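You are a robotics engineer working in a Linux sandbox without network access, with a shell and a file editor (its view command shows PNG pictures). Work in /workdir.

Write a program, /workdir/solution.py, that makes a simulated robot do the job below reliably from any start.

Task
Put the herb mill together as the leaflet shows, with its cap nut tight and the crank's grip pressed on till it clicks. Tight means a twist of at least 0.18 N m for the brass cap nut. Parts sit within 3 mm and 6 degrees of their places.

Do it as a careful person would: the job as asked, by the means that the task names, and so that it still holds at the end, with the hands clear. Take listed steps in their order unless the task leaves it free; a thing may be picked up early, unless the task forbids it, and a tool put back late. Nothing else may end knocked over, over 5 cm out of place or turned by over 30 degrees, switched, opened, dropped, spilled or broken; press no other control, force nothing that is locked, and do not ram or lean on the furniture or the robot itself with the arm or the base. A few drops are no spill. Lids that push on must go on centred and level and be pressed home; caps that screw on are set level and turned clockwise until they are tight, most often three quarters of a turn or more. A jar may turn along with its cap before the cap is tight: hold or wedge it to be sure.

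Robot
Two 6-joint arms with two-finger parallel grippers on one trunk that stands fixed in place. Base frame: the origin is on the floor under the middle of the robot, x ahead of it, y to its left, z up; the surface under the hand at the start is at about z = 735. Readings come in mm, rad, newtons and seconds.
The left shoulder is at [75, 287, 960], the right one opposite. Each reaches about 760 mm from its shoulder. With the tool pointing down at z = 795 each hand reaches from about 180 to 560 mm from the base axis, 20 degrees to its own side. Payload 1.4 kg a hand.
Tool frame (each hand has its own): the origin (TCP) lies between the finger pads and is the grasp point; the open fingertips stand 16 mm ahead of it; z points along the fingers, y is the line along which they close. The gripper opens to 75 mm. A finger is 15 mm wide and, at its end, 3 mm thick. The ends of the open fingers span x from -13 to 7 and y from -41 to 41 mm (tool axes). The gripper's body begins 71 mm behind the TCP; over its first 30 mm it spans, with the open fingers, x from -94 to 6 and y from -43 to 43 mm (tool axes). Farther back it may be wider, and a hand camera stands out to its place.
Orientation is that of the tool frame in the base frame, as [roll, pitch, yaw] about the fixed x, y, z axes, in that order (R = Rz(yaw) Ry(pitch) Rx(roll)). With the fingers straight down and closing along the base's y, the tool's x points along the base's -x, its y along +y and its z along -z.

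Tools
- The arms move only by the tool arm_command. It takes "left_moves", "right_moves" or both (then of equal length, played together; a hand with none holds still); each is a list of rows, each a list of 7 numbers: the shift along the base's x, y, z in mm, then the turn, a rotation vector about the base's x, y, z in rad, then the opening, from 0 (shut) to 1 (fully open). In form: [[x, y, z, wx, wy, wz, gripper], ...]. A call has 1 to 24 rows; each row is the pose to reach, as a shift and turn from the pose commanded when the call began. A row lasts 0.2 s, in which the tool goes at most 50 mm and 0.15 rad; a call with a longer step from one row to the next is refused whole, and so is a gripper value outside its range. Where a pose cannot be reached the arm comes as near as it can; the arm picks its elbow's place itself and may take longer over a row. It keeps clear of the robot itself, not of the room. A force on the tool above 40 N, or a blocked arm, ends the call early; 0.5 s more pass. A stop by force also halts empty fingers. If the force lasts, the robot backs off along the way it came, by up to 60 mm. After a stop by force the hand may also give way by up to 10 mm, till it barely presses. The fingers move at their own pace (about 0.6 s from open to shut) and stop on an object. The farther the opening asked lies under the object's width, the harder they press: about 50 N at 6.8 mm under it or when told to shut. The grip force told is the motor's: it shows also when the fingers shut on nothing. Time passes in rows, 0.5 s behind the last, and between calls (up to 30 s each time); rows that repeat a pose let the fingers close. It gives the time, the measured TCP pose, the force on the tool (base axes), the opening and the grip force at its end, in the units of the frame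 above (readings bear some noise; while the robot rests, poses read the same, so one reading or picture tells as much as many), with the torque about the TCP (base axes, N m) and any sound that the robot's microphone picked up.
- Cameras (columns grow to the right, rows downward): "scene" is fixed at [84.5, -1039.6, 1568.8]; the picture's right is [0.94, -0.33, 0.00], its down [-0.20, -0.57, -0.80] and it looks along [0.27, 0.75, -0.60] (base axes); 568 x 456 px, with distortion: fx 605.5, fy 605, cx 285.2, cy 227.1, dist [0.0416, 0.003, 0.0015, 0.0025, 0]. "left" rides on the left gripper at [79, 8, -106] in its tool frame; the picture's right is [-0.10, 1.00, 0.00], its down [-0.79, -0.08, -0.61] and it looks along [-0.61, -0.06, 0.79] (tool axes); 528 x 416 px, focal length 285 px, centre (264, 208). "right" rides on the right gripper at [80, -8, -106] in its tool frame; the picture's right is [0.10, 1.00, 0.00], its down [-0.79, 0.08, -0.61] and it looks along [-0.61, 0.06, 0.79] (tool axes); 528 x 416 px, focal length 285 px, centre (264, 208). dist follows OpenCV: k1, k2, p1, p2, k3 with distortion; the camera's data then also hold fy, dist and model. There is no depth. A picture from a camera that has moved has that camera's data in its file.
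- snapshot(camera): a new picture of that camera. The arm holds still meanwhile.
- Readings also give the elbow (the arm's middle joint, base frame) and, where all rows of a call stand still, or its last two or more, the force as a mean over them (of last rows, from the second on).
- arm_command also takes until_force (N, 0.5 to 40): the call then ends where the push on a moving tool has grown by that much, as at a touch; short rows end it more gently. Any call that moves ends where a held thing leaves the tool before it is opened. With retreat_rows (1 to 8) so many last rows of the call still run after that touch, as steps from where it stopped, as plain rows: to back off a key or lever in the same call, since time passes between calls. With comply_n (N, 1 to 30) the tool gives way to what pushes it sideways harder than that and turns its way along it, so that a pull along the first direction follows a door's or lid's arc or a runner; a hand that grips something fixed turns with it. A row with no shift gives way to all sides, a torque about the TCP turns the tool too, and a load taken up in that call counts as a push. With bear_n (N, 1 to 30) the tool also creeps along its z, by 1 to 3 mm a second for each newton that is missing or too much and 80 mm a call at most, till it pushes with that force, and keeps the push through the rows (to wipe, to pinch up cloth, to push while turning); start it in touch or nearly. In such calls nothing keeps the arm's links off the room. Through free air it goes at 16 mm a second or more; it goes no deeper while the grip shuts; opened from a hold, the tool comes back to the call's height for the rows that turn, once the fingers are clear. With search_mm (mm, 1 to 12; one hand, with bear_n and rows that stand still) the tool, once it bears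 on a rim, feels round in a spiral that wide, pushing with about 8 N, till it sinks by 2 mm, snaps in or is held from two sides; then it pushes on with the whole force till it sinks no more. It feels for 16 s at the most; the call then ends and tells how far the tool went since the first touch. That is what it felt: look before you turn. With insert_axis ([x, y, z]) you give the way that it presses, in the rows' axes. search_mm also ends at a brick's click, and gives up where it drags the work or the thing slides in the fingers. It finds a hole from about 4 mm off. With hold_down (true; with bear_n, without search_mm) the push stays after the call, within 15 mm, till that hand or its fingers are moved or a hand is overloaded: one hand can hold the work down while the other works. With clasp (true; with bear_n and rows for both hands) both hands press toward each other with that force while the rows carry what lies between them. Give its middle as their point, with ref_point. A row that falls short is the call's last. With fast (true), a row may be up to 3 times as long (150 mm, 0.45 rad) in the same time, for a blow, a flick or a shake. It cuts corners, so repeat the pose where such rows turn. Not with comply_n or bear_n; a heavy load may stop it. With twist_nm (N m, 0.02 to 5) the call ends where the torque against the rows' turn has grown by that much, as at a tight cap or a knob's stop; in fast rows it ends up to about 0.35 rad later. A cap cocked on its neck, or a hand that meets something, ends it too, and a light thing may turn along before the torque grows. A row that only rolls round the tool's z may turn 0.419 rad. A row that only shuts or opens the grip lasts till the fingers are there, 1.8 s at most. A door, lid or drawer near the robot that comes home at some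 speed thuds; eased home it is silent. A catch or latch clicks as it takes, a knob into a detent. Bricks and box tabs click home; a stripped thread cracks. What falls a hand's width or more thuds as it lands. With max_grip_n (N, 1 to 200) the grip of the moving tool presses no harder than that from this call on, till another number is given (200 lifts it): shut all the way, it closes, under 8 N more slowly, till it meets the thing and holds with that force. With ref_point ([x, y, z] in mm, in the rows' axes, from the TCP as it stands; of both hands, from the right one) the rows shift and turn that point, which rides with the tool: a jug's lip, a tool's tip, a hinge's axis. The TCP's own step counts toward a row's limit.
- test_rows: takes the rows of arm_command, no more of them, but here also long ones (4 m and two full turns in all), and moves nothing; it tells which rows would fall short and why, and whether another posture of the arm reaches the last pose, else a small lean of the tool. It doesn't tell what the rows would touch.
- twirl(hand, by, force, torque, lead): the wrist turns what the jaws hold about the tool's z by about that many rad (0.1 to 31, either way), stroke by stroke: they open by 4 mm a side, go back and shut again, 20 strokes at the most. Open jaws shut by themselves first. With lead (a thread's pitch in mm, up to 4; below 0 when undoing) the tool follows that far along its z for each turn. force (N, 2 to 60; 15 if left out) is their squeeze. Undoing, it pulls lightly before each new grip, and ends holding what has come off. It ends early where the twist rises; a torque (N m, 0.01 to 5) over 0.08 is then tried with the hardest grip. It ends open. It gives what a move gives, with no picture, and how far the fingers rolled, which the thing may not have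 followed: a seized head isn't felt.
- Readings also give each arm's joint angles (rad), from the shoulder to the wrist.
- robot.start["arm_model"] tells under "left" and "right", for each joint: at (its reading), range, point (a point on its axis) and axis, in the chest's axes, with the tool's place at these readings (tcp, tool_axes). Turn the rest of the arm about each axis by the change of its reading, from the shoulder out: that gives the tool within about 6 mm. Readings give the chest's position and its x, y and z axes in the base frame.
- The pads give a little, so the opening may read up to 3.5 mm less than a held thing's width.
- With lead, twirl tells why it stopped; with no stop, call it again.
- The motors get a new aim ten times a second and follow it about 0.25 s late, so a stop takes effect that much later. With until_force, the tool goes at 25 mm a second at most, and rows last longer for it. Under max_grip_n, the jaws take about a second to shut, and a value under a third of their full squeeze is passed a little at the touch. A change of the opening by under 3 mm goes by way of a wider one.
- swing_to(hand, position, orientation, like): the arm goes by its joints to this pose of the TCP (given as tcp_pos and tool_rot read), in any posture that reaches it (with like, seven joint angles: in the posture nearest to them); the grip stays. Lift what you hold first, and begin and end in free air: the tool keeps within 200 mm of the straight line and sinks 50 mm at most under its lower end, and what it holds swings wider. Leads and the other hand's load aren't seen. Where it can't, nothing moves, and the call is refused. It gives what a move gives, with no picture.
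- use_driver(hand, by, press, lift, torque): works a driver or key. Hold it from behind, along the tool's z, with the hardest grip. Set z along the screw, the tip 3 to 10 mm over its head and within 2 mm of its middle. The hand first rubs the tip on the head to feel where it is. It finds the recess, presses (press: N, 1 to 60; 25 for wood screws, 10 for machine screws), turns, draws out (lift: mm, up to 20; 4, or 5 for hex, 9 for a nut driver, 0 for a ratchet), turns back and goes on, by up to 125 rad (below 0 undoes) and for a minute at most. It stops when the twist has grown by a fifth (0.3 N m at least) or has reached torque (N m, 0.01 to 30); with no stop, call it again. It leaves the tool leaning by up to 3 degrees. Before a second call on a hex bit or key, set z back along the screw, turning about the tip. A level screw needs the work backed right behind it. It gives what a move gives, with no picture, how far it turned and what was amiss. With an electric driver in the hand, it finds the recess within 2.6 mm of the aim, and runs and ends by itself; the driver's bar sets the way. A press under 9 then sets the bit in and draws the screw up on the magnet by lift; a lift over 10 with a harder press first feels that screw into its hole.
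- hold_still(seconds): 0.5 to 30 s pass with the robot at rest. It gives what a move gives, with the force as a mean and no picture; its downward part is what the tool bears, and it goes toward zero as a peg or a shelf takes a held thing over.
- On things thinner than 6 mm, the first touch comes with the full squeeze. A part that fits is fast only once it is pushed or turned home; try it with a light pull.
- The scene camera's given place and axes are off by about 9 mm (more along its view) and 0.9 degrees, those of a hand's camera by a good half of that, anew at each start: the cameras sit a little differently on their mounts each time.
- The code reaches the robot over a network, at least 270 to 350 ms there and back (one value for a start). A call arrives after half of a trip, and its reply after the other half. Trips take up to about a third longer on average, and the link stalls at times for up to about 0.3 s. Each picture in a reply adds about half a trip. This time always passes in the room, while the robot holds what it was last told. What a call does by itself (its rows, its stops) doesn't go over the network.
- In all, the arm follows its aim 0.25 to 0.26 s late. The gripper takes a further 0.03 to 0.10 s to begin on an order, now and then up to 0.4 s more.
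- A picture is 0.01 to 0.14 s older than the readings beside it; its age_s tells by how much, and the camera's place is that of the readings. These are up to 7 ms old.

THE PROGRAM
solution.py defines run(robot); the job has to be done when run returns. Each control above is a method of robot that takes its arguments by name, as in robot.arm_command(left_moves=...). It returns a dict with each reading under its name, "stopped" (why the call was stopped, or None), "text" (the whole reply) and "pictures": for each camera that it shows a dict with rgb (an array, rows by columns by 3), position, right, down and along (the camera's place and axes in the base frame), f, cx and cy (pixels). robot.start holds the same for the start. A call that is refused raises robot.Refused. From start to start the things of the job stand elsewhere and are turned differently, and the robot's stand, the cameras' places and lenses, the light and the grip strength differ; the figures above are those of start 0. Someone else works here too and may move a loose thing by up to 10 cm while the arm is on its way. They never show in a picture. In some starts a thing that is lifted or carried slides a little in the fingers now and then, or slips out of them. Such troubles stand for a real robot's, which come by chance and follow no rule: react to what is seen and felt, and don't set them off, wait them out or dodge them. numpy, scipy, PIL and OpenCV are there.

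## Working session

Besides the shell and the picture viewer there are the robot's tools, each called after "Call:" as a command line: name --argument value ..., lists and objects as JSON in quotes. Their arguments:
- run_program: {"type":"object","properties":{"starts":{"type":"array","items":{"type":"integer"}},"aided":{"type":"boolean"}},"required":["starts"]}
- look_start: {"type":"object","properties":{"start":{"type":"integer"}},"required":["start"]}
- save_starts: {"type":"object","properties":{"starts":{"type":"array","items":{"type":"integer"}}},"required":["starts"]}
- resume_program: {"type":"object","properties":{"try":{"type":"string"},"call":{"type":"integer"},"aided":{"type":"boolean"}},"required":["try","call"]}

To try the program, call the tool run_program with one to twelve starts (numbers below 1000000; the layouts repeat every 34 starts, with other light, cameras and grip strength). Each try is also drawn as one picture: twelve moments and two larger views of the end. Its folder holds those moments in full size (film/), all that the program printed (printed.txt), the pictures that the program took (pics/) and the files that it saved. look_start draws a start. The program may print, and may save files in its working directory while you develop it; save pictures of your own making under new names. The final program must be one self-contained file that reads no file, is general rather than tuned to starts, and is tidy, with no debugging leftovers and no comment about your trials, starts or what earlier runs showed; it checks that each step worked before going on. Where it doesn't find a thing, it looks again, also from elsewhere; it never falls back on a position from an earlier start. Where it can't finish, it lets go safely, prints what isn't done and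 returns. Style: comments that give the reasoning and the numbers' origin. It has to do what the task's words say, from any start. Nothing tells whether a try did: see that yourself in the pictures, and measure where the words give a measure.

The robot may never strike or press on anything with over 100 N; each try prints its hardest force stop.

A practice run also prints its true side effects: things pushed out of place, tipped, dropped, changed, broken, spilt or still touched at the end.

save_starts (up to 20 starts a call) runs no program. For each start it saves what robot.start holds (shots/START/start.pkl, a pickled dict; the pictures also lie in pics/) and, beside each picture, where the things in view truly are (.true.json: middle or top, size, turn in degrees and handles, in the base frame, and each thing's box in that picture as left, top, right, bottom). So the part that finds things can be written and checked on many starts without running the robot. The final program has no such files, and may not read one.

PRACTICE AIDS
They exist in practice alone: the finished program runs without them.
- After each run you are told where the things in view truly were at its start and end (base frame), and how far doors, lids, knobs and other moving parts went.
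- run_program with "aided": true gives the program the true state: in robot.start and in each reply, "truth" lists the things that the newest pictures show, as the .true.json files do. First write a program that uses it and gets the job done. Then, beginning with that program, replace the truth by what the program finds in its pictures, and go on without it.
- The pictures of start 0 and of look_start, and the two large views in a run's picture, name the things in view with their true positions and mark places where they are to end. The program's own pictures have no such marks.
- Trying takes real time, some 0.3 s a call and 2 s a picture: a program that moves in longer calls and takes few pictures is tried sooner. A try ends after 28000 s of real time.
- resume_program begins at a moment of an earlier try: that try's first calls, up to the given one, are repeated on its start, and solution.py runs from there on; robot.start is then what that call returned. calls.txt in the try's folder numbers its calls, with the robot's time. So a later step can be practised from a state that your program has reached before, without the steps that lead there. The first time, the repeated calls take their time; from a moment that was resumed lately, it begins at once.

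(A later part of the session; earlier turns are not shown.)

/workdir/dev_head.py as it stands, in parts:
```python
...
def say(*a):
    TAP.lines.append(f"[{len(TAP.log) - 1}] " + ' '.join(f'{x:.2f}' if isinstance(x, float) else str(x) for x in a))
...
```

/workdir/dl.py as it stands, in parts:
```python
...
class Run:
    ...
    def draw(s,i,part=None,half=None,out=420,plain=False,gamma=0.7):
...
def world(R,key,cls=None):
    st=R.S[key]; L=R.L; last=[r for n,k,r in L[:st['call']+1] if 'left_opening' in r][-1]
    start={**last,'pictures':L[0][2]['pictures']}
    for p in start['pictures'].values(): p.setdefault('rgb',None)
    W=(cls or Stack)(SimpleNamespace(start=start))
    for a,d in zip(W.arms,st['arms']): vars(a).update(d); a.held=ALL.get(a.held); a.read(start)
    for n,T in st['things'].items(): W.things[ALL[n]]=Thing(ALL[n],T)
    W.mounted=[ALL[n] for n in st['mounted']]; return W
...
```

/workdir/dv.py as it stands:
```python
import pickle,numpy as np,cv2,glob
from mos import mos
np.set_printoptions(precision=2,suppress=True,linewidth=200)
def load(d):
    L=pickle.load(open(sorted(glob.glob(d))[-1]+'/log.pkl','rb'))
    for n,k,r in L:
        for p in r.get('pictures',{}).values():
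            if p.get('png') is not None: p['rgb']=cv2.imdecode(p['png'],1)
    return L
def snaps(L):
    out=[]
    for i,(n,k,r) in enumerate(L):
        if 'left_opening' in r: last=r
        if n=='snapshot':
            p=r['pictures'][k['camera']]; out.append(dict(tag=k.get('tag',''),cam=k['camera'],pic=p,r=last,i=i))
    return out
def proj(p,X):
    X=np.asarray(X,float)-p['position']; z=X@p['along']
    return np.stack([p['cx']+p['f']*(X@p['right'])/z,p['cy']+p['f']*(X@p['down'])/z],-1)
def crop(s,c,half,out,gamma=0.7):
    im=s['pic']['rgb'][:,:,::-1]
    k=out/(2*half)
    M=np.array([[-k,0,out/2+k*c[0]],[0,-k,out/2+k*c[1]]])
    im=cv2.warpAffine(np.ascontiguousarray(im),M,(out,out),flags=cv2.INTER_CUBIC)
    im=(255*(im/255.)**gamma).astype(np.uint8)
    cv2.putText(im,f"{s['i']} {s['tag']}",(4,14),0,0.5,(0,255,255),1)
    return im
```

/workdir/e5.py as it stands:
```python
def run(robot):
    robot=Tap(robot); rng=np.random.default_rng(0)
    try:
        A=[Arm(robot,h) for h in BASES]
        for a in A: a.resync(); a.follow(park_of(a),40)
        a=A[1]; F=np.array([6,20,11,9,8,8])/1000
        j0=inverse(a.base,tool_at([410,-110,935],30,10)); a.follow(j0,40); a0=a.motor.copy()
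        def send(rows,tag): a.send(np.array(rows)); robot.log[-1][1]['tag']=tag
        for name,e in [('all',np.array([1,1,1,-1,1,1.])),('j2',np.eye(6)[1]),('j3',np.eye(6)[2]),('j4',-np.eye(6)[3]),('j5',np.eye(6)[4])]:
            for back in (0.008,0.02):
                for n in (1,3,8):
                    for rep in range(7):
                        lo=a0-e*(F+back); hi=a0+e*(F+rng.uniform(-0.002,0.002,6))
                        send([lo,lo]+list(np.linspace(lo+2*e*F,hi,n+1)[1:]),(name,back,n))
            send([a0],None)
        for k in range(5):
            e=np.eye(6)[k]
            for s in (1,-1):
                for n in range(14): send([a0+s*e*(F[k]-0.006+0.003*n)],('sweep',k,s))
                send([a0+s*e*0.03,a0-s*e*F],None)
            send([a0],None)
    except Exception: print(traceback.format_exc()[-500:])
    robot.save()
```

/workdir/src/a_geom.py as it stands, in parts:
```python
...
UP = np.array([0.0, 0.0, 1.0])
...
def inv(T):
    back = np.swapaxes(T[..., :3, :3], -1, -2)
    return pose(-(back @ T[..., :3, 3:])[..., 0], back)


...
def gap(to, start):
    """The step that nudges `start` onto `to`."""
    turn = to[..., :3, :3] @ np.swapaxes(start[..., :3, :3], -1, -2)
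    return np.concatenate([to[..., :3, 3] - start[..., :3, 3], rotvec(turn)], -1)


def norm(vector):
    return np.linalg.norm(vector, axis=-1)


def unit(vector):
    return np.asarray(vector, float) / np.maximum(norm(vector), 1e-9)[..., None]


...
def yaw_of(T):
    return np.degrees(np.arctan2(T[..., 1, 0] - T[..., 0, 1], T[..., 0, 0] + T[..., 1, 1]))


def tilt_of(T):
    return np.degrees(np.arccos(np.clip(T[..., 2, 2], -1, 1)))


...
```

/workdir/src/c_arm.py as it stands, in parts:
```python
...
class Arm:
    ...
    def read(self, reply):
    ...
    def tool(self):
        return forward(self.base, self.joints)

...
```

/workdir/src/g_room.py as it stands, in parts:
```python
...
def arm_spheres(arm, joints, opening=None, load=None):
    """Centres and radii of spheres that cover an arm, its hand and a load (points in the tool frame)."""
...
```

Call:
run_program --starts '[0,21,5,7]' --aided true

```text
start 0: the program ran to its end; ended at 374 s after 176 calls; force stops 0; side effects: none; picture: runs/038_start0/film.png
truly, at the start (base frame, mm): mill body middle [507.0, -101.0, 785.0], turned -160.0 degrees; brass screen middle [413.0, 41.0, 751.0], turned -24.0 degrees; ring burr middle [534.0, 104.0, 756.0], turned 50.0 degrees; cone burr middle [194.0, 78.0, 790.0], turned 3.0 degrees; red hopper middle [259.0, 294.0, 769.0], turned -44.0 degrees; hopper lid middle [542.0, -257.0, 753.0], turned 173.0 degrees; white spacer middle [331.0, -44.0, 751.0], turned 172.0 degrees; crank middle [206.0, -70.0, 754.0], turned 106.0 degrees; catch box middle [418.0, -307.0, 763.0], turned 161.0 degrees; brass cap nut middle [232.0, -379.0, 754.0], turned -122.0 degrees; crank grip middle [203.0, -295.0, 753.0], turned 56.0 degrees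; mill work board middle [368.0, -54.0, 745.0], turned -90.0 degrees
truly, at the end (base frame, mm): mill body middle [339.0, 79.0, 786.0], turned -160.0 degrees; ring burr middle [339.0, 79.0, 820.0], turned 22.0 degrees; cone burr middle [194.0, 78.0, 790.0], turned 3.0 degrees; red hopper middle [259.0, 294.0, 769.0], turned -44.0 degrees; hopper lid middle [542.0, -257.0, 753.0], turned 173.0 degrees; white spacer middle [331.0, -44.0, 751.0], turned 172.0 degrees; crank middle [205.0, -70.0, 754.0], turned 106.0 degrees; catch box middle [418.0, -307.0, 763.0], turned 161.0 degrees; brass cap nut middle [232.0, -380.0, 754.0], turned -122.0 degrees; crank grip middle [203.0, -295.0, 753.0], turned 56.0 degrees; mill work board middle [368.0, -54.0, 745.0], turned -90.0 degrees
truly, parts that move: door lever turns from 0 (shut) to 40 (open) degrees: -0 at the start, -0 to -0 on the way, -0 at the end
           ~~~~~~~~~^^^^^^^^^^^
  File "solution.py", line 1240, in pick
    self.relocate(arm, part, 8, 1)
    ~~~~~~~~~~~~~^^^^^^^^^^^^^^^^^
  File "solution.py", line 1213, in relocate
    raise Trouble(f"the {part.name} is not where it was")
<run_path>.Trouble: the cone burr is not where it was

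start 21: the program ran to its end; ended at 922 s after 400 calls; force stops 0; side effects: mill cone is still touched; picture: runs/038_start21/film.png
truly, at the start (base frame, mm): mill body middle [414.0, -121.0, 786.0], turned -5.0 degrees; brass screen middle [285.0, 280.0, 751.0], turned -94.0 degrees; ring burr middle [279.0, 59.0, 759.0], turned 160.0 degrees; cone burr middle [251.0, -42.0, 799.0], turned -48.0 degrees; red hopper middle [475.0, 62.0, 769.0], turned -25.0 degrees; hopper lid middle [424.0, -266.0, 756.0], turned -90.0 degrees; white spacer middle [472.0, 202.0, 751.0], turned 47.0 degrees; crank middle [306.0, -362.0, 757.0], turned -11.0 degrees; catch box middle [248.0, -247.0, 763.0], turned -162.0 degrees; brass cap nut middle [327.0, -464.0, 754.0], turned -45.0 degrees; crank grip middle [535.0, -299.0, 753.0], turned 156.0 degrees; mill work board middle [349.0, -96.0, 745.0], turned -90.0 degrees
truly, at the end (base frame, mm): mill body middle [413.0, 154.0, 786.0], turned -163.0 degrees; brass screen middle [413.0, 153.0, 809.0], turned -163.0 degrees; ring burr middle [412.0, 153.0, 820.0], turned -163.0 degrees; cone burr middle [412.0, 153.0, 893.0], turned -180.0 degrees; red hopper middle [277.0, -123.0, 769.0], turned -87.0 degrees; hopper lid middle [424.0, -266.0, 756.0], turned -90.0 degrees; white spacer middle [415.0, -1.0, 751.0], turned 0.0 degrees; crank middle [306.0, -363.0, 757.0], turned -11.0 degrees; catch box middle [248.0, -248.0, 763.0], turned -162.0 degrees; brass cap nut middle [327.0, -465.0, 754.0], turned -45.0 degrees; crank grip middle [535.0, -299.0, 753.0], turned 156.0 degrees; mill work board middle [349.0, -97.0, 745.0], turned -90.0 degrees; mill leaflet middle [740.0, -195.0, 868.0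], turned -73.0 degrees
truly, parts that move: door lever turns from 0 (shut) to 40 (open) degrees: -0 at the start, -0 to -0 on the way, -0 at the end
             ~~~~~~~~^^^^^^
  File "solution.py", line 1503, in put_on
    self.thread(arms, goal)
    ~~~~~~~~~~~^^^^^^^^^^^^
  File "solution.py", line 1477, in thread
    raise Trouble(f"the {part.name} does not go down to its seat")
<run_path>.Trouble: the cone burr does not go down to its seat

start 5: the program ran to its end; ended at 697 s after 300 calls; force stops 0; side effects: mill ring is still touched; picture: runs/038_start5/film.png
truly, at the start (base frame, mm): mill body middle [545.0, -46.0, 785.0], turned 7.0 degrees; brass screen middle [376.0, 97.0, 751.0], turned 8.0 degrees; ring burr middle [321.0, 245.0, 759.0], turned 132.0 degrees; cone burr middle [482.0, 322.0, 799.0], turned -16.0 degrees; red hopper middle [582.0, 214.0, 766.0], turned 115.0 degrees; hopper lid middle [486.0, -204.0, 756.0], turned -90.0 degrees; white spacer middle [310.0, 33.0, 751.0], turned 113.0 degrees; crank middle [337.0, -309.0, 762.0], turned -46.0 degrees; catch box middle [281.0, -91.0, 763.0], turned -71.0 degrees; brass cap nut middle [586.0, -321.0, 745.0], turned 149.0 degrees; crank grip middle [464.0, -374.0, 762.0], turned 105.0 degrees; mill work board middle [411.0, -34.0, 745.0], turned -90.0 degrees
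truly, at the end (base frame, mm): mill body middle [359.0, 88.0, 786.0], turned -157.0 degrees; brass screen middle [359.0, 88.0, 809.0], turned -5.0 degrees; ring burr middle [358.0, 88.0, 836.0], turned -148.0 degrees; cone burr middle [482.0, 322.0, 799.0], turned -16.0 degrees; red hopper middle [582.0, 214.0, 766.0], turned 115.0 degrees; hopper lid middle [486.0, -204.0, 756.0], turned -90.0 degrees; white spacer middle [403.0, -85.0, 751.0], turned 74.0 degrees; catch box middle [281.0, -91.0, 763.0], turned -71.0 degrees; brass cap nut middle [586.0, -321.0, 745.0], turned 149.0 degrees; mill work board middle [411.0, -34.0, 745.0], turned -90.0 degrees; mill leaflet middle [784.0, 99.0, 868.0], turned -98.0 degrees
             ~~~~~~~~^^^^^^
  File "solution.py", line 1503, in put_on
    self.thread(arms, goal)
    ~~~~~~~~~~~^^^^^^^^^^^^
  File "solution.py", line 1477, in thread
    raise Trouble(f"the {part.name} does not go down to its seat")
<run_path>.Trouble: the ring burr does not go down to its seat

start 7: the program ran to its end; ended at 743 s after 328 calls; force stops 0; side effects: none; picture: runs/038_start7/film.png
truly, at the start (base frame, mm): mill body middle [470.0, -112.0, 786.0], turned -151.0 degrees; brass screen middle [430.0, 285.0, 751.0], turned -169.0 degrees; ring burr middle [253.0, 243.0, 759.0], turned -24.0 degrees; cone burr middle [511.0, 163.0, 799.0], turned 139.0 degrees; red hopper middle [387.0, 82.0, 769.0], turned -92.0 degrees; hopper lid middle [394.0, -279.0, 756.0], turned -77.0 degrees; white spacer middle [345.0, 2.0, 751.0], turned -89.0 degrees; crank middle [282.0, -456.0, 757.0], turned -51.0 degrees; catch box middle [222.0, -209.0, 763.0], turned -166.0 degrees; brass cap nut middle [397.0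, -447.0, 754.0], turned -153.0 degrees; crank grip middle [276.0, -360.0, 762.0], turned 98.0 degrees; mill work board middle [362.0, -93.0, 745.0], turned -90.0 degrees; mill leaflet middle [734.0, -96.0, 868.0], turned -106.0 degrees
truly, at the end (base frame, mm): mill body middle [336.0, 57.0, 786.0], turned -156.0 degrees; brass screen middle [437.0, 284.0, 751.0], turned -162.0 degrees; ring burr middle [254.0, 243.0, 759.0], turned -24.0 degrees; cone burr middle [511.0, 163.0, 799.0], turned 139.0 degrees; red hopper middle [319.0, -139.0, 769.0], turned 77.0 degrees; hopper lid middle [394.0, -279.0, 756.0], turned -77.0 degrees; white spacer middle [238.0, -92.0, 751.0], turned 45.0 degrees; crank middle [282.0, -456.0, 757.0], turned -51.0 degrees; catch box middle [222.0, -209.0, 763.0], turned -166.0 degrees; brass cap nut middle [397.0, -447.0, 754.0], turned -153.0 degrees; crank grip middle [276.0, -360.0, 762.0], turned 98.0 degrees; mill work board middle [362.0, -93.0, 745.0], turned -90.0 degrees; mill leaflet middle [734.0, -96.0, 868.0], turned -106.0 degrees
          ~~~~~~~~^^^^^^
  File "solution.py", line 1503, in put_on
    self.thread(arms, goal)
    ~~~~~~~~~~~^^^^^^^^^^^^
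  File "solution.py", line 1477, in thread
    raise Trouble(f"the {part.name} does not go down to its seat")
<run_path>.Trouble: the brass screen does not go down to its seat
```

```bash
cd /workdir; cat > log.sh <<'E'
# log.sh dirglob from-pattern width [grep -v pattern]
for d in $1; do echo "#### $d"; cat $d/say.txt | sed 's/array//g; s/np.float64//g; s/, \+/,/g; s/\[ \+/[/g; s/  \+/ /g; s/(.TRUE.,(/T/g' | sed -n "/${2:-.}/,\$p" | grep -v "${4:-zzzz}" | cut -c1-${3:-200}; done
E
sh log.sh 'runs/038*' . 170 'aim\|before cl\|closed\|in hand\|over \|set down\|lifted\|stroke\|back\|seated\|pressed'
```

```text
#### runs/038_start0
[33] cal 10 [2.4 3.5 1.9 1. 1.9 3. 1.9 0.8 2. 2.1]
[33] station [345. 80. 744.] ['brass screen']
[33] == brass screen right lean 0 final True 0.00 [330.7 -144. 744. ]
[57] == mill body right lean 20 final True 2.00 [345. 80. 744.]
[79] mill [342.9 80.3 744.6] -160.01 {'name': 'mill body','centre': [339.0,79.0,786.0],'size': [140.0,140.0,84.0],'yaw': -160.0,'tilt': 0,'foot_top_z': [744.0,828.0]}
[79] == brass screen right lean 10 final True 1.00 [343.7 80. 802.3]
[124] == ring burr left lean 30 final True 3.00 [342.9 80.9 807.8]
[160] == cone burr left lean -10 final True 2.53 [342.8 77.7 816.1]
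[168] TROUBLE the cone burr is not where it was
[168] == cone burr left lean 0 final True 2.55 [342.8 77.7 816.1]
[170] TROUBLE the cone burr is not where it was
[170] == cone burr left lean 0 final True 2.55 [342.8 77.7 816.1]
[176] TROUBLE the cone burr is not where it was
#### runs/038_start21
[35] cal 10 [2.8 3.9 2.6 4. 4.3 1.9 2.1 4.1 3.8 4.8]
[35] station [415. 150. 744.] ['red hopper','white spacer']
[35] == red hopper left lean 0 final True 0.00 [276.8 -126. 744. ]
[65] == white spacer left lean 0 final True 0.00 [416.2 -6. 744. ]
[88] == mill body left lean -20 final True 6.73 [415. 150. 744.]
[123] mill [413.8 150.6 744.6] -164.10 {'name': 'mill body','centre': [412.0,155.0,786.0],'size': [140.0,140.0,84.0],'yaw': -163.0,'tilt': 0,'foot_top_z': [744.0,828.0]}
[123] == brass screen left lean 10 final True 1.79 [414.9 150.1 802.4]
[217] == ring burr left lean 0 final True 0.00 [415.6 146.6 805. ]
[263] == cone burr left lean 0 final True 0.00 [415. 147.9 816.5]
[400] TROUBLE the cone burr does not go down to its seat
#### runs/038_start5
[33] cal 10 [4.3 4.9 5.4 4.5 3.5 2.3 2.4 1.6 4.7 3.7]
[33] station [365. 90. 744.] ['brass screen','white spacer']
[33] == brass screen right lean 0 final True 0.00 [343.9 -184. 744. ]
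[65] == white spacer right lean 0 final True 0.00 [403.5 -84. 744. ]
[85] == mill body right lean 30 final False 10.00 [424.8 76. 744. ]
[123] == mill body left lean 0 final True 0.00 [365. 90. 744.]
[152] mill [361.2 90.6 746.8] -158.37 {'name': 'mill body','centre': [359.0,88.0,786.0],'size': [140.0,140.0,84.0],'yaw': -157.0,'tilt': 0,'foot_top_z': [744.0,828.0]}
[152] == brass screen right lean 10 final True 1.00 [362.1 89.3 804.6]
[202] == ring burr left lean 0 final True 0.00 [361. 89.1 807. ]
[300] TROUBLE the ring burr does not go down to its seat
#### runs/038_start7
[33] cal 10 [4. 3.2 2.3 2.7 3.1 1.4 2.1 1.7 4.9 1.2]
[33] station [335. 60. 744.] ['red hopper','white spacer']
[33] == red hopper left lean 0 final True 0.00 [318.7 -143. 744. ]
[54] == white spacer right lean 0 final True 0.00 [235. -83. 744.]
[94] == mill body right lean 0 final True 0.88 [335. 60. 744.]
[138] mill [338.2 56.2 745. ] -157.08 {'name': 'mill body','centre': [336.0,57.0,786.0],'size': [140.0,140.0,84.0],'yaw': -156.0,'tilt': 0,'foot_top_z': [744.0,828.0]}
[138] == brass screen left lean 10 final True 1.00 [338.8 55.9 802.8]
[150] !! arm_command stopped in row 7 (left hand): the held thing left the tool; the commanded pose is now the measured one ['stopped in row 7 (left hand): the held thing
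[173] !! arm_command None ['left hand out of reach,approached as far as the arm can: row 2 (row 2: the arm would meet the other arm; short by 6.0 mm and 0.0 rad)']
[174] !! arm_command None ['left hand out of reach,approached as far as the arm can: row 1 (row 1: the arm would meet the other arm; short by 6.0 mm and 0.017 rad)']
[200] !! arm_command None ['left hand out of reach,approached as far as the arm can: row 2 (row 2: the arm would meet the other arm; short by 3.0 mm and 0.017 rad)']
[203] !! arm_command None ['left hand out of reach,approached as far as the arm can: row 1 (row 1: the arm would meet the other arm; short by 4.0 mm and 0.017 rad)']
[204] !! arm_command None ['left hand out of reach,approached as far as the arm can: row 1 (row 1: the arm would meet the other arm; short by 4.0 mm and 0.017 rad)']
[244] !! arm_command None ['left hand out of reach,approached as far as the arm can: row 11 (row 11: the arm would meet the other arm; short by 3.0 mm and 0.0 rad)']
[245] !! arm_command None ['left hand out of reach,approached as far as the arm can: row 1 (row 1: the arm would meet the other arm; short by 3.0 mm and 0.0 rad)']
[248] !! arm_command None ['left hand out of reach,approached as far as the arm can: row 1 (row 1: the arm would meet the other arm; short by 4.0 mm and 0.0 rad)']
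[249] !! arm_command None ['left hand out of reach,approached as far as the arm can: row 1 (row 1: the arm would meet the other arm; short by 3.0 mm and 0.0 rad)']
[280] !! arm_command None ['left hand out of reach,approached as far as the arm can: row 16 (row 16: the arm would meet the other arm; short by 4.0 mm and 0.017 rad)']
[281] !! arm_command None ['left hand out of reach,approached as far as the arm can: row 1 (row 1: the arm would meet the other arm; short by 3.0 mm and 0.0 rad)']
[284] !! arm_command None ['left hand out of reach,approached as far as the arm can: row 2 (row 2: the arm would meet the other arm; short by 4.0 mm and 0.017 rad)']
[285] !! arm_command None ['left hand out of reach,approached as far as the arm can: row 1 (row 1: the arm would meet the other arm; short by 3.0 mm and 0.0 rad)']
[324] !! arm_command None ['left hand out of reach,approached as far as the arm can: row 10 (row 10: the arm would meet the other arm; short by 4.0 mm and 0.035 rad)']
[325] !! arm_command None ['left hand out of reach,approached as far as the arm can: row 3 (row 3: the arm would meet the other arm; short by 4.0 mm and 0.017 rad)']
[328] !! arm_command None ['left hand out of reach,approached as far as the arm can: row 2 (row 2: the arm would meet the other arm; short by 3.0 mm and 0.017 rad)']
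[328] TROUBLE the brass screen does not go down to its seat
```

```bash
cd /workdir; ls -ld --time-style=full-iso runs/03[5-8]*/{say.txt,calls.txt} 2>/dev/null | cut -c30-; for d in runs/038*; do grep -c snapshot $d/calls.txt; done; sh log.sh 'runs/038_start21' '== brass screen' 170 'before cl\|closed'; sh log.sh 'runs/038_start5' '== ring' 170 'before cl\|closed'
```

```text
5 1970-01-01 00:00:00.000000000 +0000 runs/035_start0/calls.txt
3 1970-01-01 00:00:00.000000000 +0000 runs/036_start0/calls.txt
3 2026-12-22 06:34:29.620940516 +0000 runs/036_start0/say.txt
4 1970-01-01 00:00:00.000000000 +0000 runs/036_start21/calls.txt
0 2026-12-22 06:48:34.468277467 +0000 runs/036_start21/say.txt
9 1970-01-01 00:00:00.000000000 +0000 runs/036_start5/calls.txt
1 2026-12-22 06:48:25.330647612 +0000 runs/036_start5/say.txt
1 1970-01-01 00:00:00.000000000 +0000 runs/037_start5/calls.txt
2 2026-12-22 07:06:39.249514813 +0000 runs/037_start5/say.txt
8 1970-01-01 00:00:00.000000000 +0000 runs/038_start0/calls.txt
5 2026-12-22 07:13:03.731970166 +0000 runs/038_start0/say.txt
4 1970-01-01 00:00:00.000000000 +0000 runs/038_start21/calls.txt
3 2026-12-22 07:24:32.012973553 +0000 runs/038_start21/say.txt
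7 1970-01-01 00:00:00.000000000 +0000 runs/038_start5/calls.txt
1 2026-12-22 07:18:35.075876411 +0000 runs/038_start5/say.txt
6 1970-01-01 00:00:00.000000000 +0000 runs/038_start7/calls.txt
2 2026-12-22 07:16:55.291226630 +0000 runs/038_start7/say.txt
66
124
97
86
#### runs/038_start21
[123] == brass screen left lean 10 final True 1.79 [414.9 150.1 802.4]
[138] in hand 0.82733816 [0.4 -0.5 -0.2 0.3 0. -0. ]
[146] aim [-2.8 0.7 33.2 0.9 0.8 -0. ] [0.1 1.2] {'body': 86,'reen': 85} T[-2.9,0.9,33. ]),-2.0,1)
[149] aim [-2.6 1.4 33.2 1. 0.7 0. ] [0.3 0.6] {'body': 87,'reen': 85} T[-2.6,1.8,33. ]),-2.0,1)
[153] aim [-1.9 2. 33.1 1.3 0.6 -0. ] [0.2 -0.3] {'body': 87,'reen': 84} T[-2.3,2.8,33. ]),-2.0,1)
[159] pressed [-4.8 -4.6 9.5 0.6 0.1 -0. ] [0.6 -0.4 5.5] T[1. ,-0.3,0. ]),-2.0,1)
[163] aim [-2.4 -2.2 10.3 -0. -0.1 0. ] [0.1 3.3] {'body': 87,'reen': 83} T[0.,0.,6.]),-2.0,2)
[175] aim [-2.1 -1.3 12.9 0.5 -0.4 -0. ] [-0.6 2.3] {'body': 90,'reen': 82} T[-0.7,1.2,10. ]),-1.0,2)
[186] aim [-0.9 -0.6 11.4 1.3 -1.6 0. ] [-0.4 1. ] {'body': 89,'reen': 81} T[0.,0.,9.]),0.0,1)
[198] aim [-1.2 -0.6 12.9 2.4 -2.3 -0. ] [-0.9 1.2] {'body': 87,'reen': 85} T[0.,0.,11.]),1.0,3)
[212] pressed [-0.4 0.3 1.2 1.2 0.2 -0. ] [1.4 3. 7.5] T[-0.7,1.2,0. ]),-2.0,1)
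[217] seated? brass screen [-0.5 0.4 0.6 1.3 -0.4 -0. ] 0.7990968 T[0.,0.,0.]),-1.0,0)
[217] == ring burr left lean 0 final True 0.00 [415.6 146.6 805. ]
[236] in hand 0.791041 [0.1 -0.3 -0. -0. 0.1 -0.1]
[243] aim [0.1 1.5 20.2 0.6 0.2 -0. ] [-1.8 -1.2] {'body': 84,'reen': 73,'burr': 86} T[0.3,1. ,19.8]),-1.0,1)
[249] aim [-2.4 1.5 18.9 0.5 0.8 0. ] [0.6 0.2] {'body': 83,'reen': 74,'burr': 87} T[-1.6,1.5,18.8]),-1.0,1)
[253] aim [-2.1 1.4 19.1 0.5 0.6 -0. ] [0.2 0.1] {'body': 85,'reen': 74,'burr': 86} T[-1.6,1.5,18.8]),-1.0,1)
[258] pressed [0.2 -0.4 -0.6 0. 0. 0. ] [-0.4 0. 3.6] T[1. ,-0.3,-0.2]),-1.0,0)
[263] seated? ring burr [0.4 -0.4 -0.4 0.1 -0.1 -0. ] 0.90220046 T[1. ,-0.3,-0.2]),-1.0,0)
[263] == cone burr left lean 0 final True 0.00 [415. 147.9 816.5]
[287] in hand 0.59257394 [-1. 0.2 2.8 -0.3 1.3 -0. ]
[296] aim [-1.8 -2. 14. 0.3 0.4 -0. ] [0.1 2.6] {'body': 84,'reen': 76,'burr': 78} T[-0.3,-1. ,16.7]),-16.0,2)
[300] aim [-2.2 0.2 19.1 1.2 0.7 -0. ] [-0.4 0.8] {'body': 87,'reen': 76,'burr': 86} T[0.3,1. ,20.7]),-16.0,3)
[305] aim [-1.9 1.4 18.4 1.5 0.6 0. ] [0.1 -0.4] {'body': 81,'reen': 67,'burr': 89} T[1.5,1.6,19.7]),-16.0,3)
[309] pressed [-0.7 1. 17.1 0.6 0.9 -0. ] [0.3 -0.8 8. ] T[1.5,1.6,18.7]),-16.0,2)
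[313] aim [-0.6 1.2 17.3 0.3 0.7 0. ] [-0.7 -0.8] {'body': 85,'reen': 78,'burr': 90} T[1.5,1.6,18.7]),-16.0,2)
[321] aim [-2.4 1. 18. 0.4 0.7 0. ] [0.4 0.2] {'body': 85,'reen': 73,'burr': 88} T[0.6,1.9,19.7]),-16.0,2)
[325] pressed [-2.5 0.6 17.2 -0.1 1.1 0. ] [1.4 -2.6 9. ] T[0.6,1.9,18.7]),-16.0,2)
[329] aim [-2.5 0.1 17.5 0.4 0.7 -0. ] [0.4 1. ] {'body': 83,'burr': 88} T[0.3,1. ,19.7]),-16.0,3)
[333] aim [-2.1 0.4 17.4 0.3 0.7 -0. ] [0.2 0.6] {'body': 83,'burr': 84} T[0.3,1. ,18.7]),-16.0,3)
[337] aim [-1.2 1.4 17.2 0.4 0.6 0. ] [-0.1 -0.7] {'body': 84,'burr': 89} T[1.5,1.6,18.7]),-16.0,3)
[346] aim [-1.8 0.9 17. -0.1 0.9 0. ] [0.3 0.1] {'body': 86,'burr': 83} T[0.3,1. ,19.7]),-16.0,3)
[350] pressed [-2.5 0.4 17. 0.2 0.3 -0. ] [2. -2.1 9.2] T[-0.7,1.2,18.7]),-16.0,3)
[354] aim [-3.5 2.6 18.1 0.8 0.8 0. ] [2.2 -0.7] {'body': 86,'reen': 78,'burr': 78} T[-0.1,3.2,19.7]),-16.0,3)
[357] aim [-1.4 1.2 17.2 0.2 0.6 -0. ] [-0. -0.4] {'body': 85,'reen': 70,'burr': 92} T[0.6,1.9,18.7]),-16.0,3)
[361] pressed [-0.8 1. 17.1 -0.3 0.9 -0. ] [0.4 -1.7 9.7] T[1.5,1.6,18.7]),-16.0,3)
[365] aim [-0.2 0.2 15.2 0.2 0.6 -0. ] [-0.9 -0.2] {'body': 87,'reen': 75,'burr': 79} T[1. ,-0.3,17.7]),-17.0,4)
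[374] aim [-1.6 -0.2 16.2 0.4 0.9 -0. ] [-0.2 0.9] {'body': 87,'reen': 48,'burr': 91} T[0. ,0. ,17.7]),-17.0,4)
[379] aim [-1.7 -0.1 16.1 -0.3 1.4 0. ] [0. 0.8] {'body': 87,'burr': 86} T[0.3,1. ,16.7]),-16.0,4)
[387] aim [-1.6 0.3 15.1 -0.1 1.3 -0. ] [0.4 0.5] {'body': 87,'burr': 85} T[0.3,1. ,16.7]),-16.0,4)
[399] pressed [0.2 -0.8 11. -0.3 0.6 -0. ] [-1.2 -1.2 8.1] T[1. ,-0.3,12.7]),-16.0,4)
[400] TROUBLE the cone burr does not go down to its seat
#### runs/038_start5
[202] == ring burr left lean 0 final True 0.00 [361. 89.1 807. ]
[217] in hand 0.7279875 [-0.1 -0.1 0.3 -0.1 -0.2 -0.4]
[226] aim [-2.5 -0.4 17.9 -0. 0.4 0. ] [-0.7 2.3] {'body': 94,'reen': 80,'burr': 74} T[-2.6,-1.1,17.8]),6.0,2)
[232] aim [-1.9 1.5 18. 0.5 0.4 -0. ] [0.5 0.6] {'body': 94,'reen': 75,'burr': 75} T[-2.8,1.2,17.8]),6.0,1)
[236] aim [-1.3 1.2 18.1 0.4 0.4 -0. ] [-0.2 0.3] {'body': 94,'reen': 78,'burr': 80} T[-1.8,0.8,17.8]),6.0,1)
[240] pressed [0.1 0.5 6.6 0.6 -0.6 -0. ] [3.9 -1.6 5.6] T[0. ,0. ,6.8]),7.0,1)
[244] aim [-1.1 2.3 13.2 0.6 0.1 0. ] [0.1 -0.5] {'body': 93,'reen': 58,'burr': 88} T[-1.5,1.7,13.8]),8.0,2)
[248] pressed [-1. 2.1 12.2 0.9 0.1 -0. ] [2.8 -1.3 8. ] T[-1.5,1.7,11.8]),8.0,2)
[252] aim [-2.3 1.5 18.2 0.7 0.9 -0. ] [0.3 1. ] {'body': 95,'reen': 76,'burr': 74} T[-2.8,1.2,17.8]),9.0,2)
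[260] aim [-1.4 1.6 17. 0.8 0.8 0. ] [0.4 0.2] {'body': 92,'reen': 76,'burr': 75} T[-1.8,0.8,16.8]),9.0,2)
[264] pressed [0.5 -0. 6.4 0.3 -0.8 -0. ] [0.8 -0.4 5.8] T[0. ,0. ,6.8]),9.0,0)
[268] aim [-2.6 1.5 13.7 0.7 0.8 0. ] [-0. 1.2] {'body': 94,'reen': 64,'burr': 80} T[-2.8,1.2,13.8]),9.0,2)
[271] aim [-1.9 2.2 14. 0.9 0.7 0. ] [0.1 0.2] {'body': 93,'reen': 60,'burr': 77} T[-2.4,2.1,13.8]),9.0,2)
[275] pressed [-1.6 3. 12.3 1. 0.1 0. ] [0.3 0.5 6.2] T[-2. ,3. ,12.8]),8.0,2)
[279] aim [-1.1 3.8 20.9 1. 0.8 -0. ] [0.7 -1.5] {'body': 94,'reen': 81,'burr': 82} T[-0.7,3.5,20.8]),8.0,2)
[290] aim [-2.2 2.9 18.1 0.9 1.4 0. ] [1.5 -0.1] {'body': 92,'reen': 75,'burr': 77} T[-2.4,2.1,17.8]),8.0,2)
[295] aim [-0.5 1.2 16.5 0.7 1.2 0. ] [-0.2 -0.4] {'body': 94,'reen': 84,'burr': 73} T[-0.5,1.3,15.8]),8.0,2)
[299] pressed [0.9 -0.2 6.5 0.4 -0.7 0. ] [1.7 -0.7 7.4] T[0.9,-0.4,6.8]),9.0,1)
[300] TROUBLE the ring burr does not go down to its seat
```

```bash
cd /workdir && export OPENBLAS_NUM_THREADS=1 && python3 - <<'E'
from dl import *
R=Run('runs/038_start0')
N=[n for n in R.N if n['part']=='cone burr']
for n in N: print(n['i'],round(n['share'],2),int(n['length']),n['pose'][:3,3],round(tilt_of(n['pose']),1))
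ims=[R.draw(n['i'],'cone',None) for n in N[:3]]
R=Run('runs/038_start21')
for n in [n for n in R.N if n['part']=='cone burr' and 263<n['i']<310]: print(n['i'],n['hand'],round(n['share'],2),int(n['length']),n['pose'][:3,3],round(tilt_of(n['pose']),1),(inv(n['tool'])@n['pose'])[:3,3],{t['name']:t for t in R.L[n['i']][2].get('truth',[])}.get('cone burr',{}).get('tilt'))
ims+=[R.draw(i,'cone',None) for i in (287,308,309)]
mos(ims,'v/a.png',3)
E
```

```text
164 0.75 488 [198.9  78.4 732.3] 0.3
166 0.7 469 [198.1  78.2 733.8] 1.0
168 0.43 711 [200.2  77.8 738.5] 0.5
170 0.41 505 [202.4  78.2 736. ] 1.0
172 0.45 504 [201.1  78.6 734.5] 0.4
174 0.45 492 [203.6  78.9 737. ] 1.6
176 0.22 751 [204.9  79.9 734.7] 1.2
266 left 0.82 471 [254.1 -44.7 743.6] 0.5 [ -2.9  -0.  126.6] 0
268 left 0.8 471 [253.1 -43.9 743.1] 0.8 [  0.1   2.3 129.6] 0
270 left 0.78 692 [253.7 -45.3 744.6] 0.9 [ 0.7  2.1 56.9] 0
284 left 0.79 669 [253.7 -45.  744.7] 1.2 [-0.6 -0.8 50. ] 0
287 left 0.59 410 [253.7 -43.  763.6] 2.8 [-1.9  0.3 52.6] 0
291 left 0.68 378 [412.2 146.5 842.9] 1.2 [-2.5  0.  53.2] 4
292 right 0.89 129 [413.7 148.1 847.9] 1.9 [-106.3   -6.1  194.5] 4
295 left 0.67 497 [417.9 151.  828.4] 1.0 [ 3.2 -0.2 52.4] 2
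296 right 0.79 96 [416.7 148.1 833. ] 1.0 [-94.8  -8.3 204.4] 2
299 left 0.67 493 [417.6 148.  831.9] 1.1 [ 2.8 -0.3 52.8] 3
300 right 0.86 129 [416.1 149.4 836.2] 1.7 [-97.7  -8.3 202.7] 3
304 left 0.71 494 [417.5 147.  831.2] 1.1 [ 3.  -0.3 52.6] 3
305 right 0.9 128 [415.6 148.4 835.4] 2.3 [-95.8  -7.4 202.4] 3
308 left 0.62 483 [416.8 147.5 829.4] 1.1 [ 2.6 -0.2 53. ] 2
309 right 0.89 130 [415.7 147.5 833.4] 1.9 [-93.3  -6.9 203.1] 2
```

View /workdir/v/a.png

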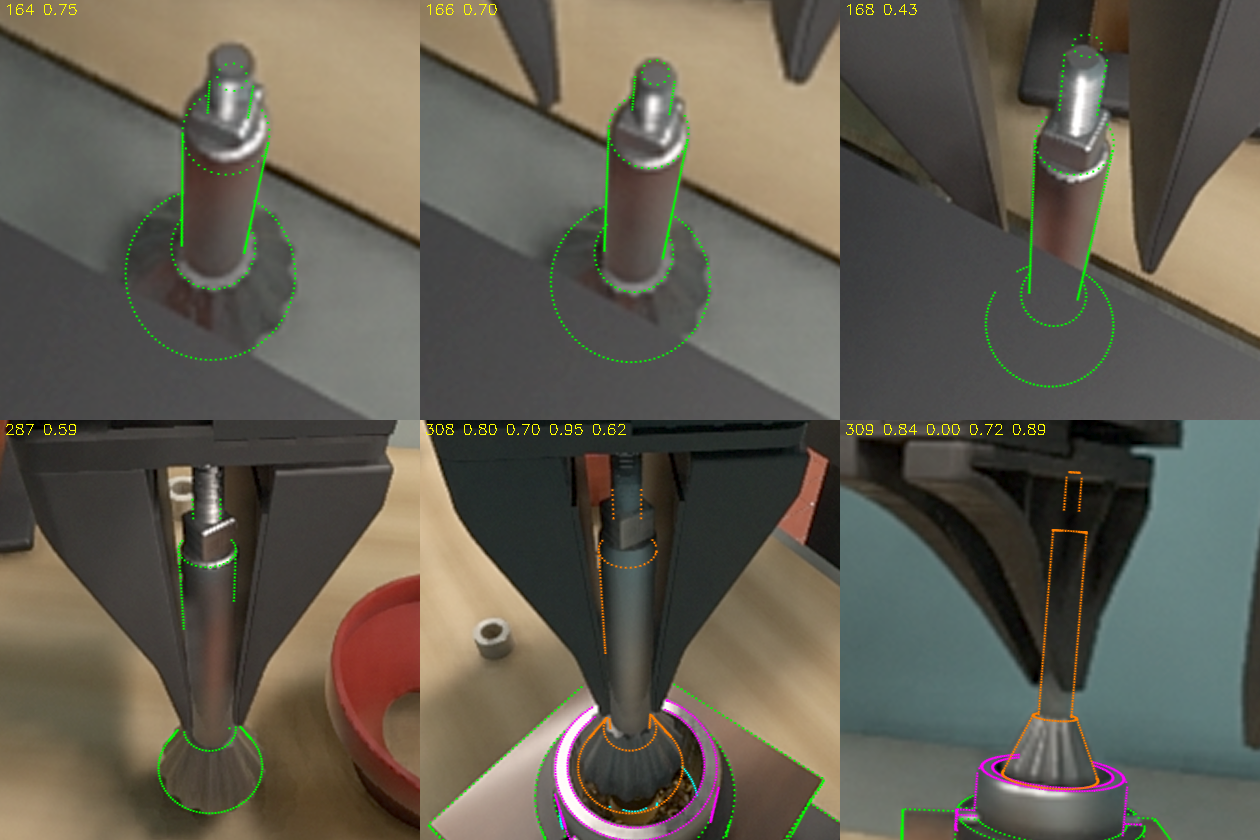

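```bash
cd /workdir && export OPENBLAS_NUM_THREADS=1 && grep -l "search_mm" e*.py; grep -l "search_mm" runs/*/calls.txt; grep -l "bear_n" runs/*/calls.txt; python3 - <<'E'
from dl import *
R=Run('runs/038_start5')
for n in [n for n in R.N if n['part']=='ring burr' and 202<n['i']<241]: print(n['i'],n['hand'],round(n['share'],2),int(n['length']),n['pose'][:3,3],round(yaw_of(n['pose']),1),{t['name']:t for t in R.L[n['i']][2].get('truth',[])}.get('ring burr',{}).get('yaw'))
ims=[R.draw(i,'ring',None) for i in (205,217,240)]
R=Run('runs/038_start21')
for n in [n for n in R.N if n['part']=='brass screen' and 150<n['i']<161]: print(n['i'],n['hand'],round(n['share'],2),int(n['length']),n['pose'][:3,3],(inv(n['tool'])@n['pose'])[:3,3])
ims+=[R.draw(i,'screen',None) for i in (152,158,159)]
mos(ims,'v/a.png',3)
R=Run('runs/038_start7'); W=world(R,'brass screen',Job); l,r=W.arms
print(R.L[150][2]['text'][:900])
for i in (173,200,244):
    for a in W.arms: a.read(R.L[i][2])
    A=arm_spheres(l,l.motor);B=arm_spheres(r,r.motor); D=norm(A[0][:,None]-B[0][None])-A[1][:,None]-B[1]
    p,q=np.unravel_index(D.argmin(),D.shape); print(i,p,q,D.min(),l.motor,r.motor,l.tool[:3,3],r.tool[:3,3])
E
sh log.sh runs/038_start7 '== brass screen' 150 | head -12
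```

```text
e3.py
205 left 0.77 713 [328.6 244.4 745.4] 129.7 132.0
207 left 0.75 841 [329.1 244.2 745.6] 129.5 132.0
209 left 0.74 960 [329.9 242.9 745.9] 129.8 132.0
214 left 0.73 994 [329.5 242.7 746. ] 129.6 132.0
217 left 0.73 992 [329.8 242.9 767. ] 129.9 132.0
222 left 0.72 997 [361.   89.  839.4] -158.8 -151.0
223 right 0.73 378 [361.6  90.2 838.9] -156.1 -151.0
225 left 0.72 1002 [364.6  86.5 826.6] -158.2 -151.0
226 right 0.74 383 [365.1  87.7 825.7] -157.8 -151.0
231 left 0.72 1000 [364.4  84.6 826.7] -158.3 -151.0
232 right 0.75 381 [364.6  85.8 826. ] -156.4 -151.0
235 left 0.73 999 [363.3  84.4 826.9] -158.8 -151.0
236 right 0.81 386 [363.6  85.8 826.3] -157.0 -151.0
239 left 0.78 902 [362.2  84.1 815.1] -160.1 -150.0
240 right 0.82 268 [362.8  84.1 814.1] -153.7 -150.0
152 left 0.85 817 [418.1 148.3 834.9] [ 2.2 -0.4 20.8]
153 right 0.78 279 [417.9 149.2 834.9] [-94.9  -5.  201.8]
158 left 0.75 353 [415.9 150.  802.6] [ 2.6 -0.5 20.3]
159 right 0.92 78 [419.3 153.3 810.7] [-80.5  -6.6 221.7]
t: 353.3
left_tcp_pos: [433.5, 287.2, 788.2]
left_tool_rot: [-3.112, 0.183, 1.534]
left_force: [-0.6, -0.4, -0.5]
left_moment: [0.0, -0.01, 0.02]
left_opening: 0.0
left_gripper_force: 43.0
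left_joint angles: [0.068, 0.614, 0.0, 1.796, 0.756, 1.388, -1.545]
left_elbow: [233.1, 289.3, 1176.7]
right_tcp_pos: [199.9, -308.1, 997.8]
right_tool_rot: [3.138, 0.028, -3.11]
right_force: [0.1, 0.6, -0.5]
right_moment: [-0.01, -0.02, -0.02]
right_opening: 19.6
right_gripper_force: 0.1
right_joint angles: [-0.042, -0.358, 0.0, 2.042, 1.431, 1.564, -0.073]
right_elbow: [-13.7, -298.9, 1205.5]
left joints allow a turn about the tool's z of: [0.349, -3.665]
chest position: [0.2, -0.1, 959.9]
chest axes: [[1.0, 0.0, 0.0], [0.0, 1.0, 0.0], [0.0, 0.0, 1.0]]
stopped in row 7 (left hand): the held thing left the tool; the commanded pose is now the measured one
173 10 609 48.45642118154245 [-0.7  0.5  1.7  1.   0.2  1.7] [ 0.4  0.8  1.2  1.4 -0.8 -1.9] [339.   55.4 845.9] [412.2 -52.6 885.3]
200 669 575 46.58523361951089 [-0.8  0.5  1.7  1.   0.2  1.7] [ 0.4  0.8  1.2  1.4 -0.8 -1.9] [336.4  56.6 849.7] [412.3 -51.4 884.6]
244 668 575 37.793464823594675 [-0.8  0.5  1.6  1.1  0.1  1.7] [ 0.4  0.8  1.2  1.4 -0.8 -1.9] [337.9  51.2 874. ] [412.3 -51.  883.7]
#### runs/038_start7
[138] == brass screen left lean 10 final True 1.00 [338.8 55.9 802.8]
[148] before closing [-0.5 0.3 0.5 0.2 0.8 -0.2]
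[149] closed 16.10 17.60 58.00
[150] !! arm_command stopped in row 7 (left hand): the held thing left the tool; the commanded pose is now the measured one ['stopped in row 7 (left h
[151] in hand 0.3456179 [0. 0. 0. 0. 0. 0.]
[160] aim [-4.9 0.4 35.4 0.1 1.7 -0. ] [1.5 0.2] {'body': 94,'reen': 47} T[-184.6,-166.3,-58. ]),-6.0,0)
[168] aim [-3.5 0.3 35.5 0.1 1.5 0. ] [0.1 0.1] {'body': 94,'reen': 47} T[-184.6,-166.3,-58. ]),-6.0,0)
[172] pressed [1.9 1.1 22.3 1.4 0.8 0. ] [0.6 -1.7 10.4] T[-184.6,-166.3,-58. ]),-6.0,0)
[173] !! arm_command None ['left hand out of reach,approached as far as the arm can: row 2 (row 2: the arm would meet the other arm; short by 6.0 mm a
[174] !! arm_command None ['left hand out of reach,approached as far as the arm can: row 1 (row 1: the arm would meet the other arm; short by 6.0 mm a
[176] aim [1.1 0.7 14.4 1.2 1.8 0. ] [2. -0.8] {'body': 94,'reen': 68} T[-184.6,-166.3,-58. ]),-6.0,0)
```

View /workdir/v/a.png

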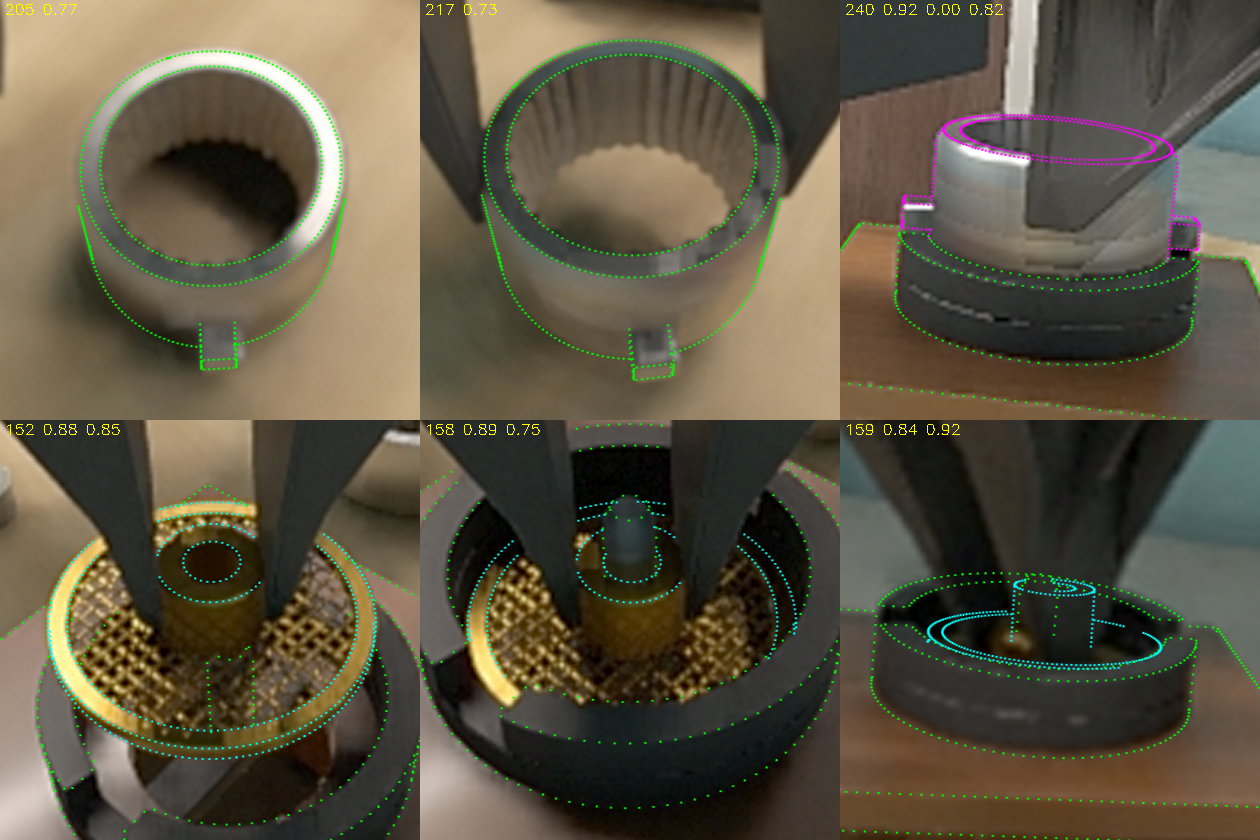

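```bash
cd /workdir && grep -n "search_mm\|bear_n" e3.py e4.py e5.py | cut -c1-250; head -5 runs/038_start7/calls.txt | cut -c1-200; python3 - <<'E'
import glob,pickle
for d in sorted(glob.glob('runs/0[01]*')):
    try: L=pickle.load(open(d+'/log.pkl','rb'))
    except Exception: continue
    for n,k,r in L:
        if 'search_mm' in k or 'bear_n' in k: print(d,{a:b for a,b in k.items() if 'moves' not in a},r.get('stopped'),[x for x in r.get('text','').split('\n') if not x.startswith(('left_','right_','chest','t:'))][-2:])
E
```

```text
e3.py:74:            arm.send(np.array([arm.aim]*2),bear_n=8,search_mm=3,insert_axis=[0,0,-1]); arm.aim=arm.motor.copy(); arm.adrift=True
1 0.9 s swing_to
2 3.4 s arm_command
3 4.5 s swing_to
4 7.1 s arm_command
5 7.5 s snapshot
runs/014_start14 {'bear_n': 8, 'search_mm': 3, 'insert_axis': [0, 0, -1]} None ["left joints allow a turn about the tool's z of: [2.618, -1.396]", 'the left tool went since the first touch: [1.4, -0.4, -2.7]']
runs/014_start14 {'bear_n': 8, 'search_mm': 3, 'insert_axis': [0, 0, -1]} stopped in row 2 (right hand): it sank and bears again, or is held from two sides; the commanded pose is now the measured one ['stops so far: 1, the hardest at 40 N', 'stopped in row 2 (right hand): it sank and bears again, or is held from two sides; the commanded pose is now the measured one']
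runs/014_start16 {'bear_n': 8, 'search_mm': 3, 'insert_axis': [0, 0, -1]} None ["right joints allow a turn about the tool's z of: [1.745, -2.269]", 'the right tool went since the first touch: [-0.2, 0.2, -0.6]']
runs/014_start16 {'bear_n': 8, 'search_mm': 3, 'insert_axis': [0, 0, -1]} None ["right joints allow a turn about the tool's z of: [2.618, -1.571]", 'the right tool went since the first touch: [-0.2, -0.4, -0.5]']
runs/014_start21 {'bear_n': 8, 'search_mm': 3, 'insert_axis': [0, 0, -1]} None ["right joints allow a turn about the tool's z of: [1.396, -2.618]", 'the right tool went since the first touch: [0.2, 0.0, -0.7]']
runs/014_start21 {'bear_n': 8, 'search_mm': 3, 'insert_axis': [0, 0, -1]} None ["right joints allow a turn about the tool's z of: [1.571, -2.618]", 'the right tool went since the first touch: [0.9, 0.2, -0.3]']
runs/014_start21 {'bear_n': 8, 'search_mm': 3, 'insert_axis': [0, 0, -1]} None ["right joints allow a turn about the tool's z of: [1.222, -2.967]", 'the right tool went since the first touch: [-0.5, -0.4, 0.2]']
```

```bash
cd /workdir && python3 - <<'E'
import pickle,numpy as np
for d in ['runs/038_start21','runs/036_start5']:
    L=pickle.load(open(d+'/log.pkl','rb')); T=[float(l.split()[1]) for l in open(d+'/calls.txt')]
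    dt=np.diff([0]+T); ex=[]; 
    for (n,k,r),x in zip(L[1:],dt):
        rows=len(k.get('left_moves',k.get('right_moves',[])))
        ex.append((n,rows,x-rows*0.2-(0.5 if rows else 0)-0.4))
    print(d,len(ex),'rows',sum(e[1] for e in ex)*0.2,'total',T[-1],'excess',sum(e[2] for e in ex))
    e=np.array([e[2] for e in ex]); print(np.round(np.sort(e)[::-1][:25],1), np.median(e))
    print('after snapshot',sum(ex[i][2] for i in range(1,len(ex)) if ex[i-1][0]=='snapshot'))
E
```

```text
runs/038_start21 400 rows 507.8 total 921.6 excess 116.79999999999976
[3.8 2.9 2.9 2.  1.8 1.6 1.5 1.4 1.4 1.3 1.3 1.3 1.3 1.3 1.2 1.2 1.2 1.2
 1.2 1.2 1.2 1.2 1.2 1.2 1.2] 3.4083846855992306e-14
after snapshot 108.19999999999985
runs/036_start5 600 rows 714.4000000000001 total 1317.9 excess 159.49999999999898
[17.9  3.7  2.9  2.7  2.3  2.3  2.2  2.1  2.   1.4  1.4  1.4  1.4  1.3
  1.3  1.3  1.3  1.2  1.2  1.2  1.2  1.2  1.2  1.1  1.1] 9.092726571680032e-14
after snapshot 125.89999999999912
```

```bash
cd /workdir && export OPENBLAS_NUM_THREADS=1 && cat > z1.py <<'E'
from dl import *
for d in sorted(glob.glob('runs/02*')+glob.glob('runs/03*')):
    try: N,S=pickle.load(open(d+'/notes.pkl','rb')); L=pickle.load(open(d+'/log.pkl','rb'))
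    except Exception: continue
    picks=sum(1 for a,b in zip(N,N[1:]) if b.get('held') and not a.get('held') and a['part']==b['part'])
    slips=[i for i,(n,k,r) in enumerate(L) if 'left the tool' in str(r.get('stopped'))]
    out=[]; prev={}
    for n in N:
        if not n.get('held'): continue
        H=inv(n['tool'])@n['pose']; p=prev.get(n['part']); prev[n['part']]=(H,n)
        if p is None or n['i']-p[1]['i']>14: continue
        v=unit(H[:3,3]-n['mount'][:3,3]) if 'mount' in n else UP; g=gap(H,p[0]); lat=g[:3]-v*(g[:3]@v)
        if norm(lat)>1.6 or norm(g[3:])>0.06: out.append(f"{n['i']}:{n['part'][-5:]} {np.round(g[:3],1)} {np.round(g[3:]*57)} {p[1]['share']:.2f}>{n['share']:.2f}")
    print(d[5:],'picks',picks,'slips',[(i,[n['part'] for n in N if n['i']<i][-1]) for i in slips],' | '.join(out[:4]))
E
python3 z1.py
```

```text
020_start14 picks 0 slips [] Traceback (most recent call last):
  File "/workdir/z1.py", line 10, in <module>
    H=inv(n['tool'])@n['pose']; p=prev.get(n['part']); prev[n['part']]=(H,n)
          ~^^^^^^^^
KeyError: 'tool'
```

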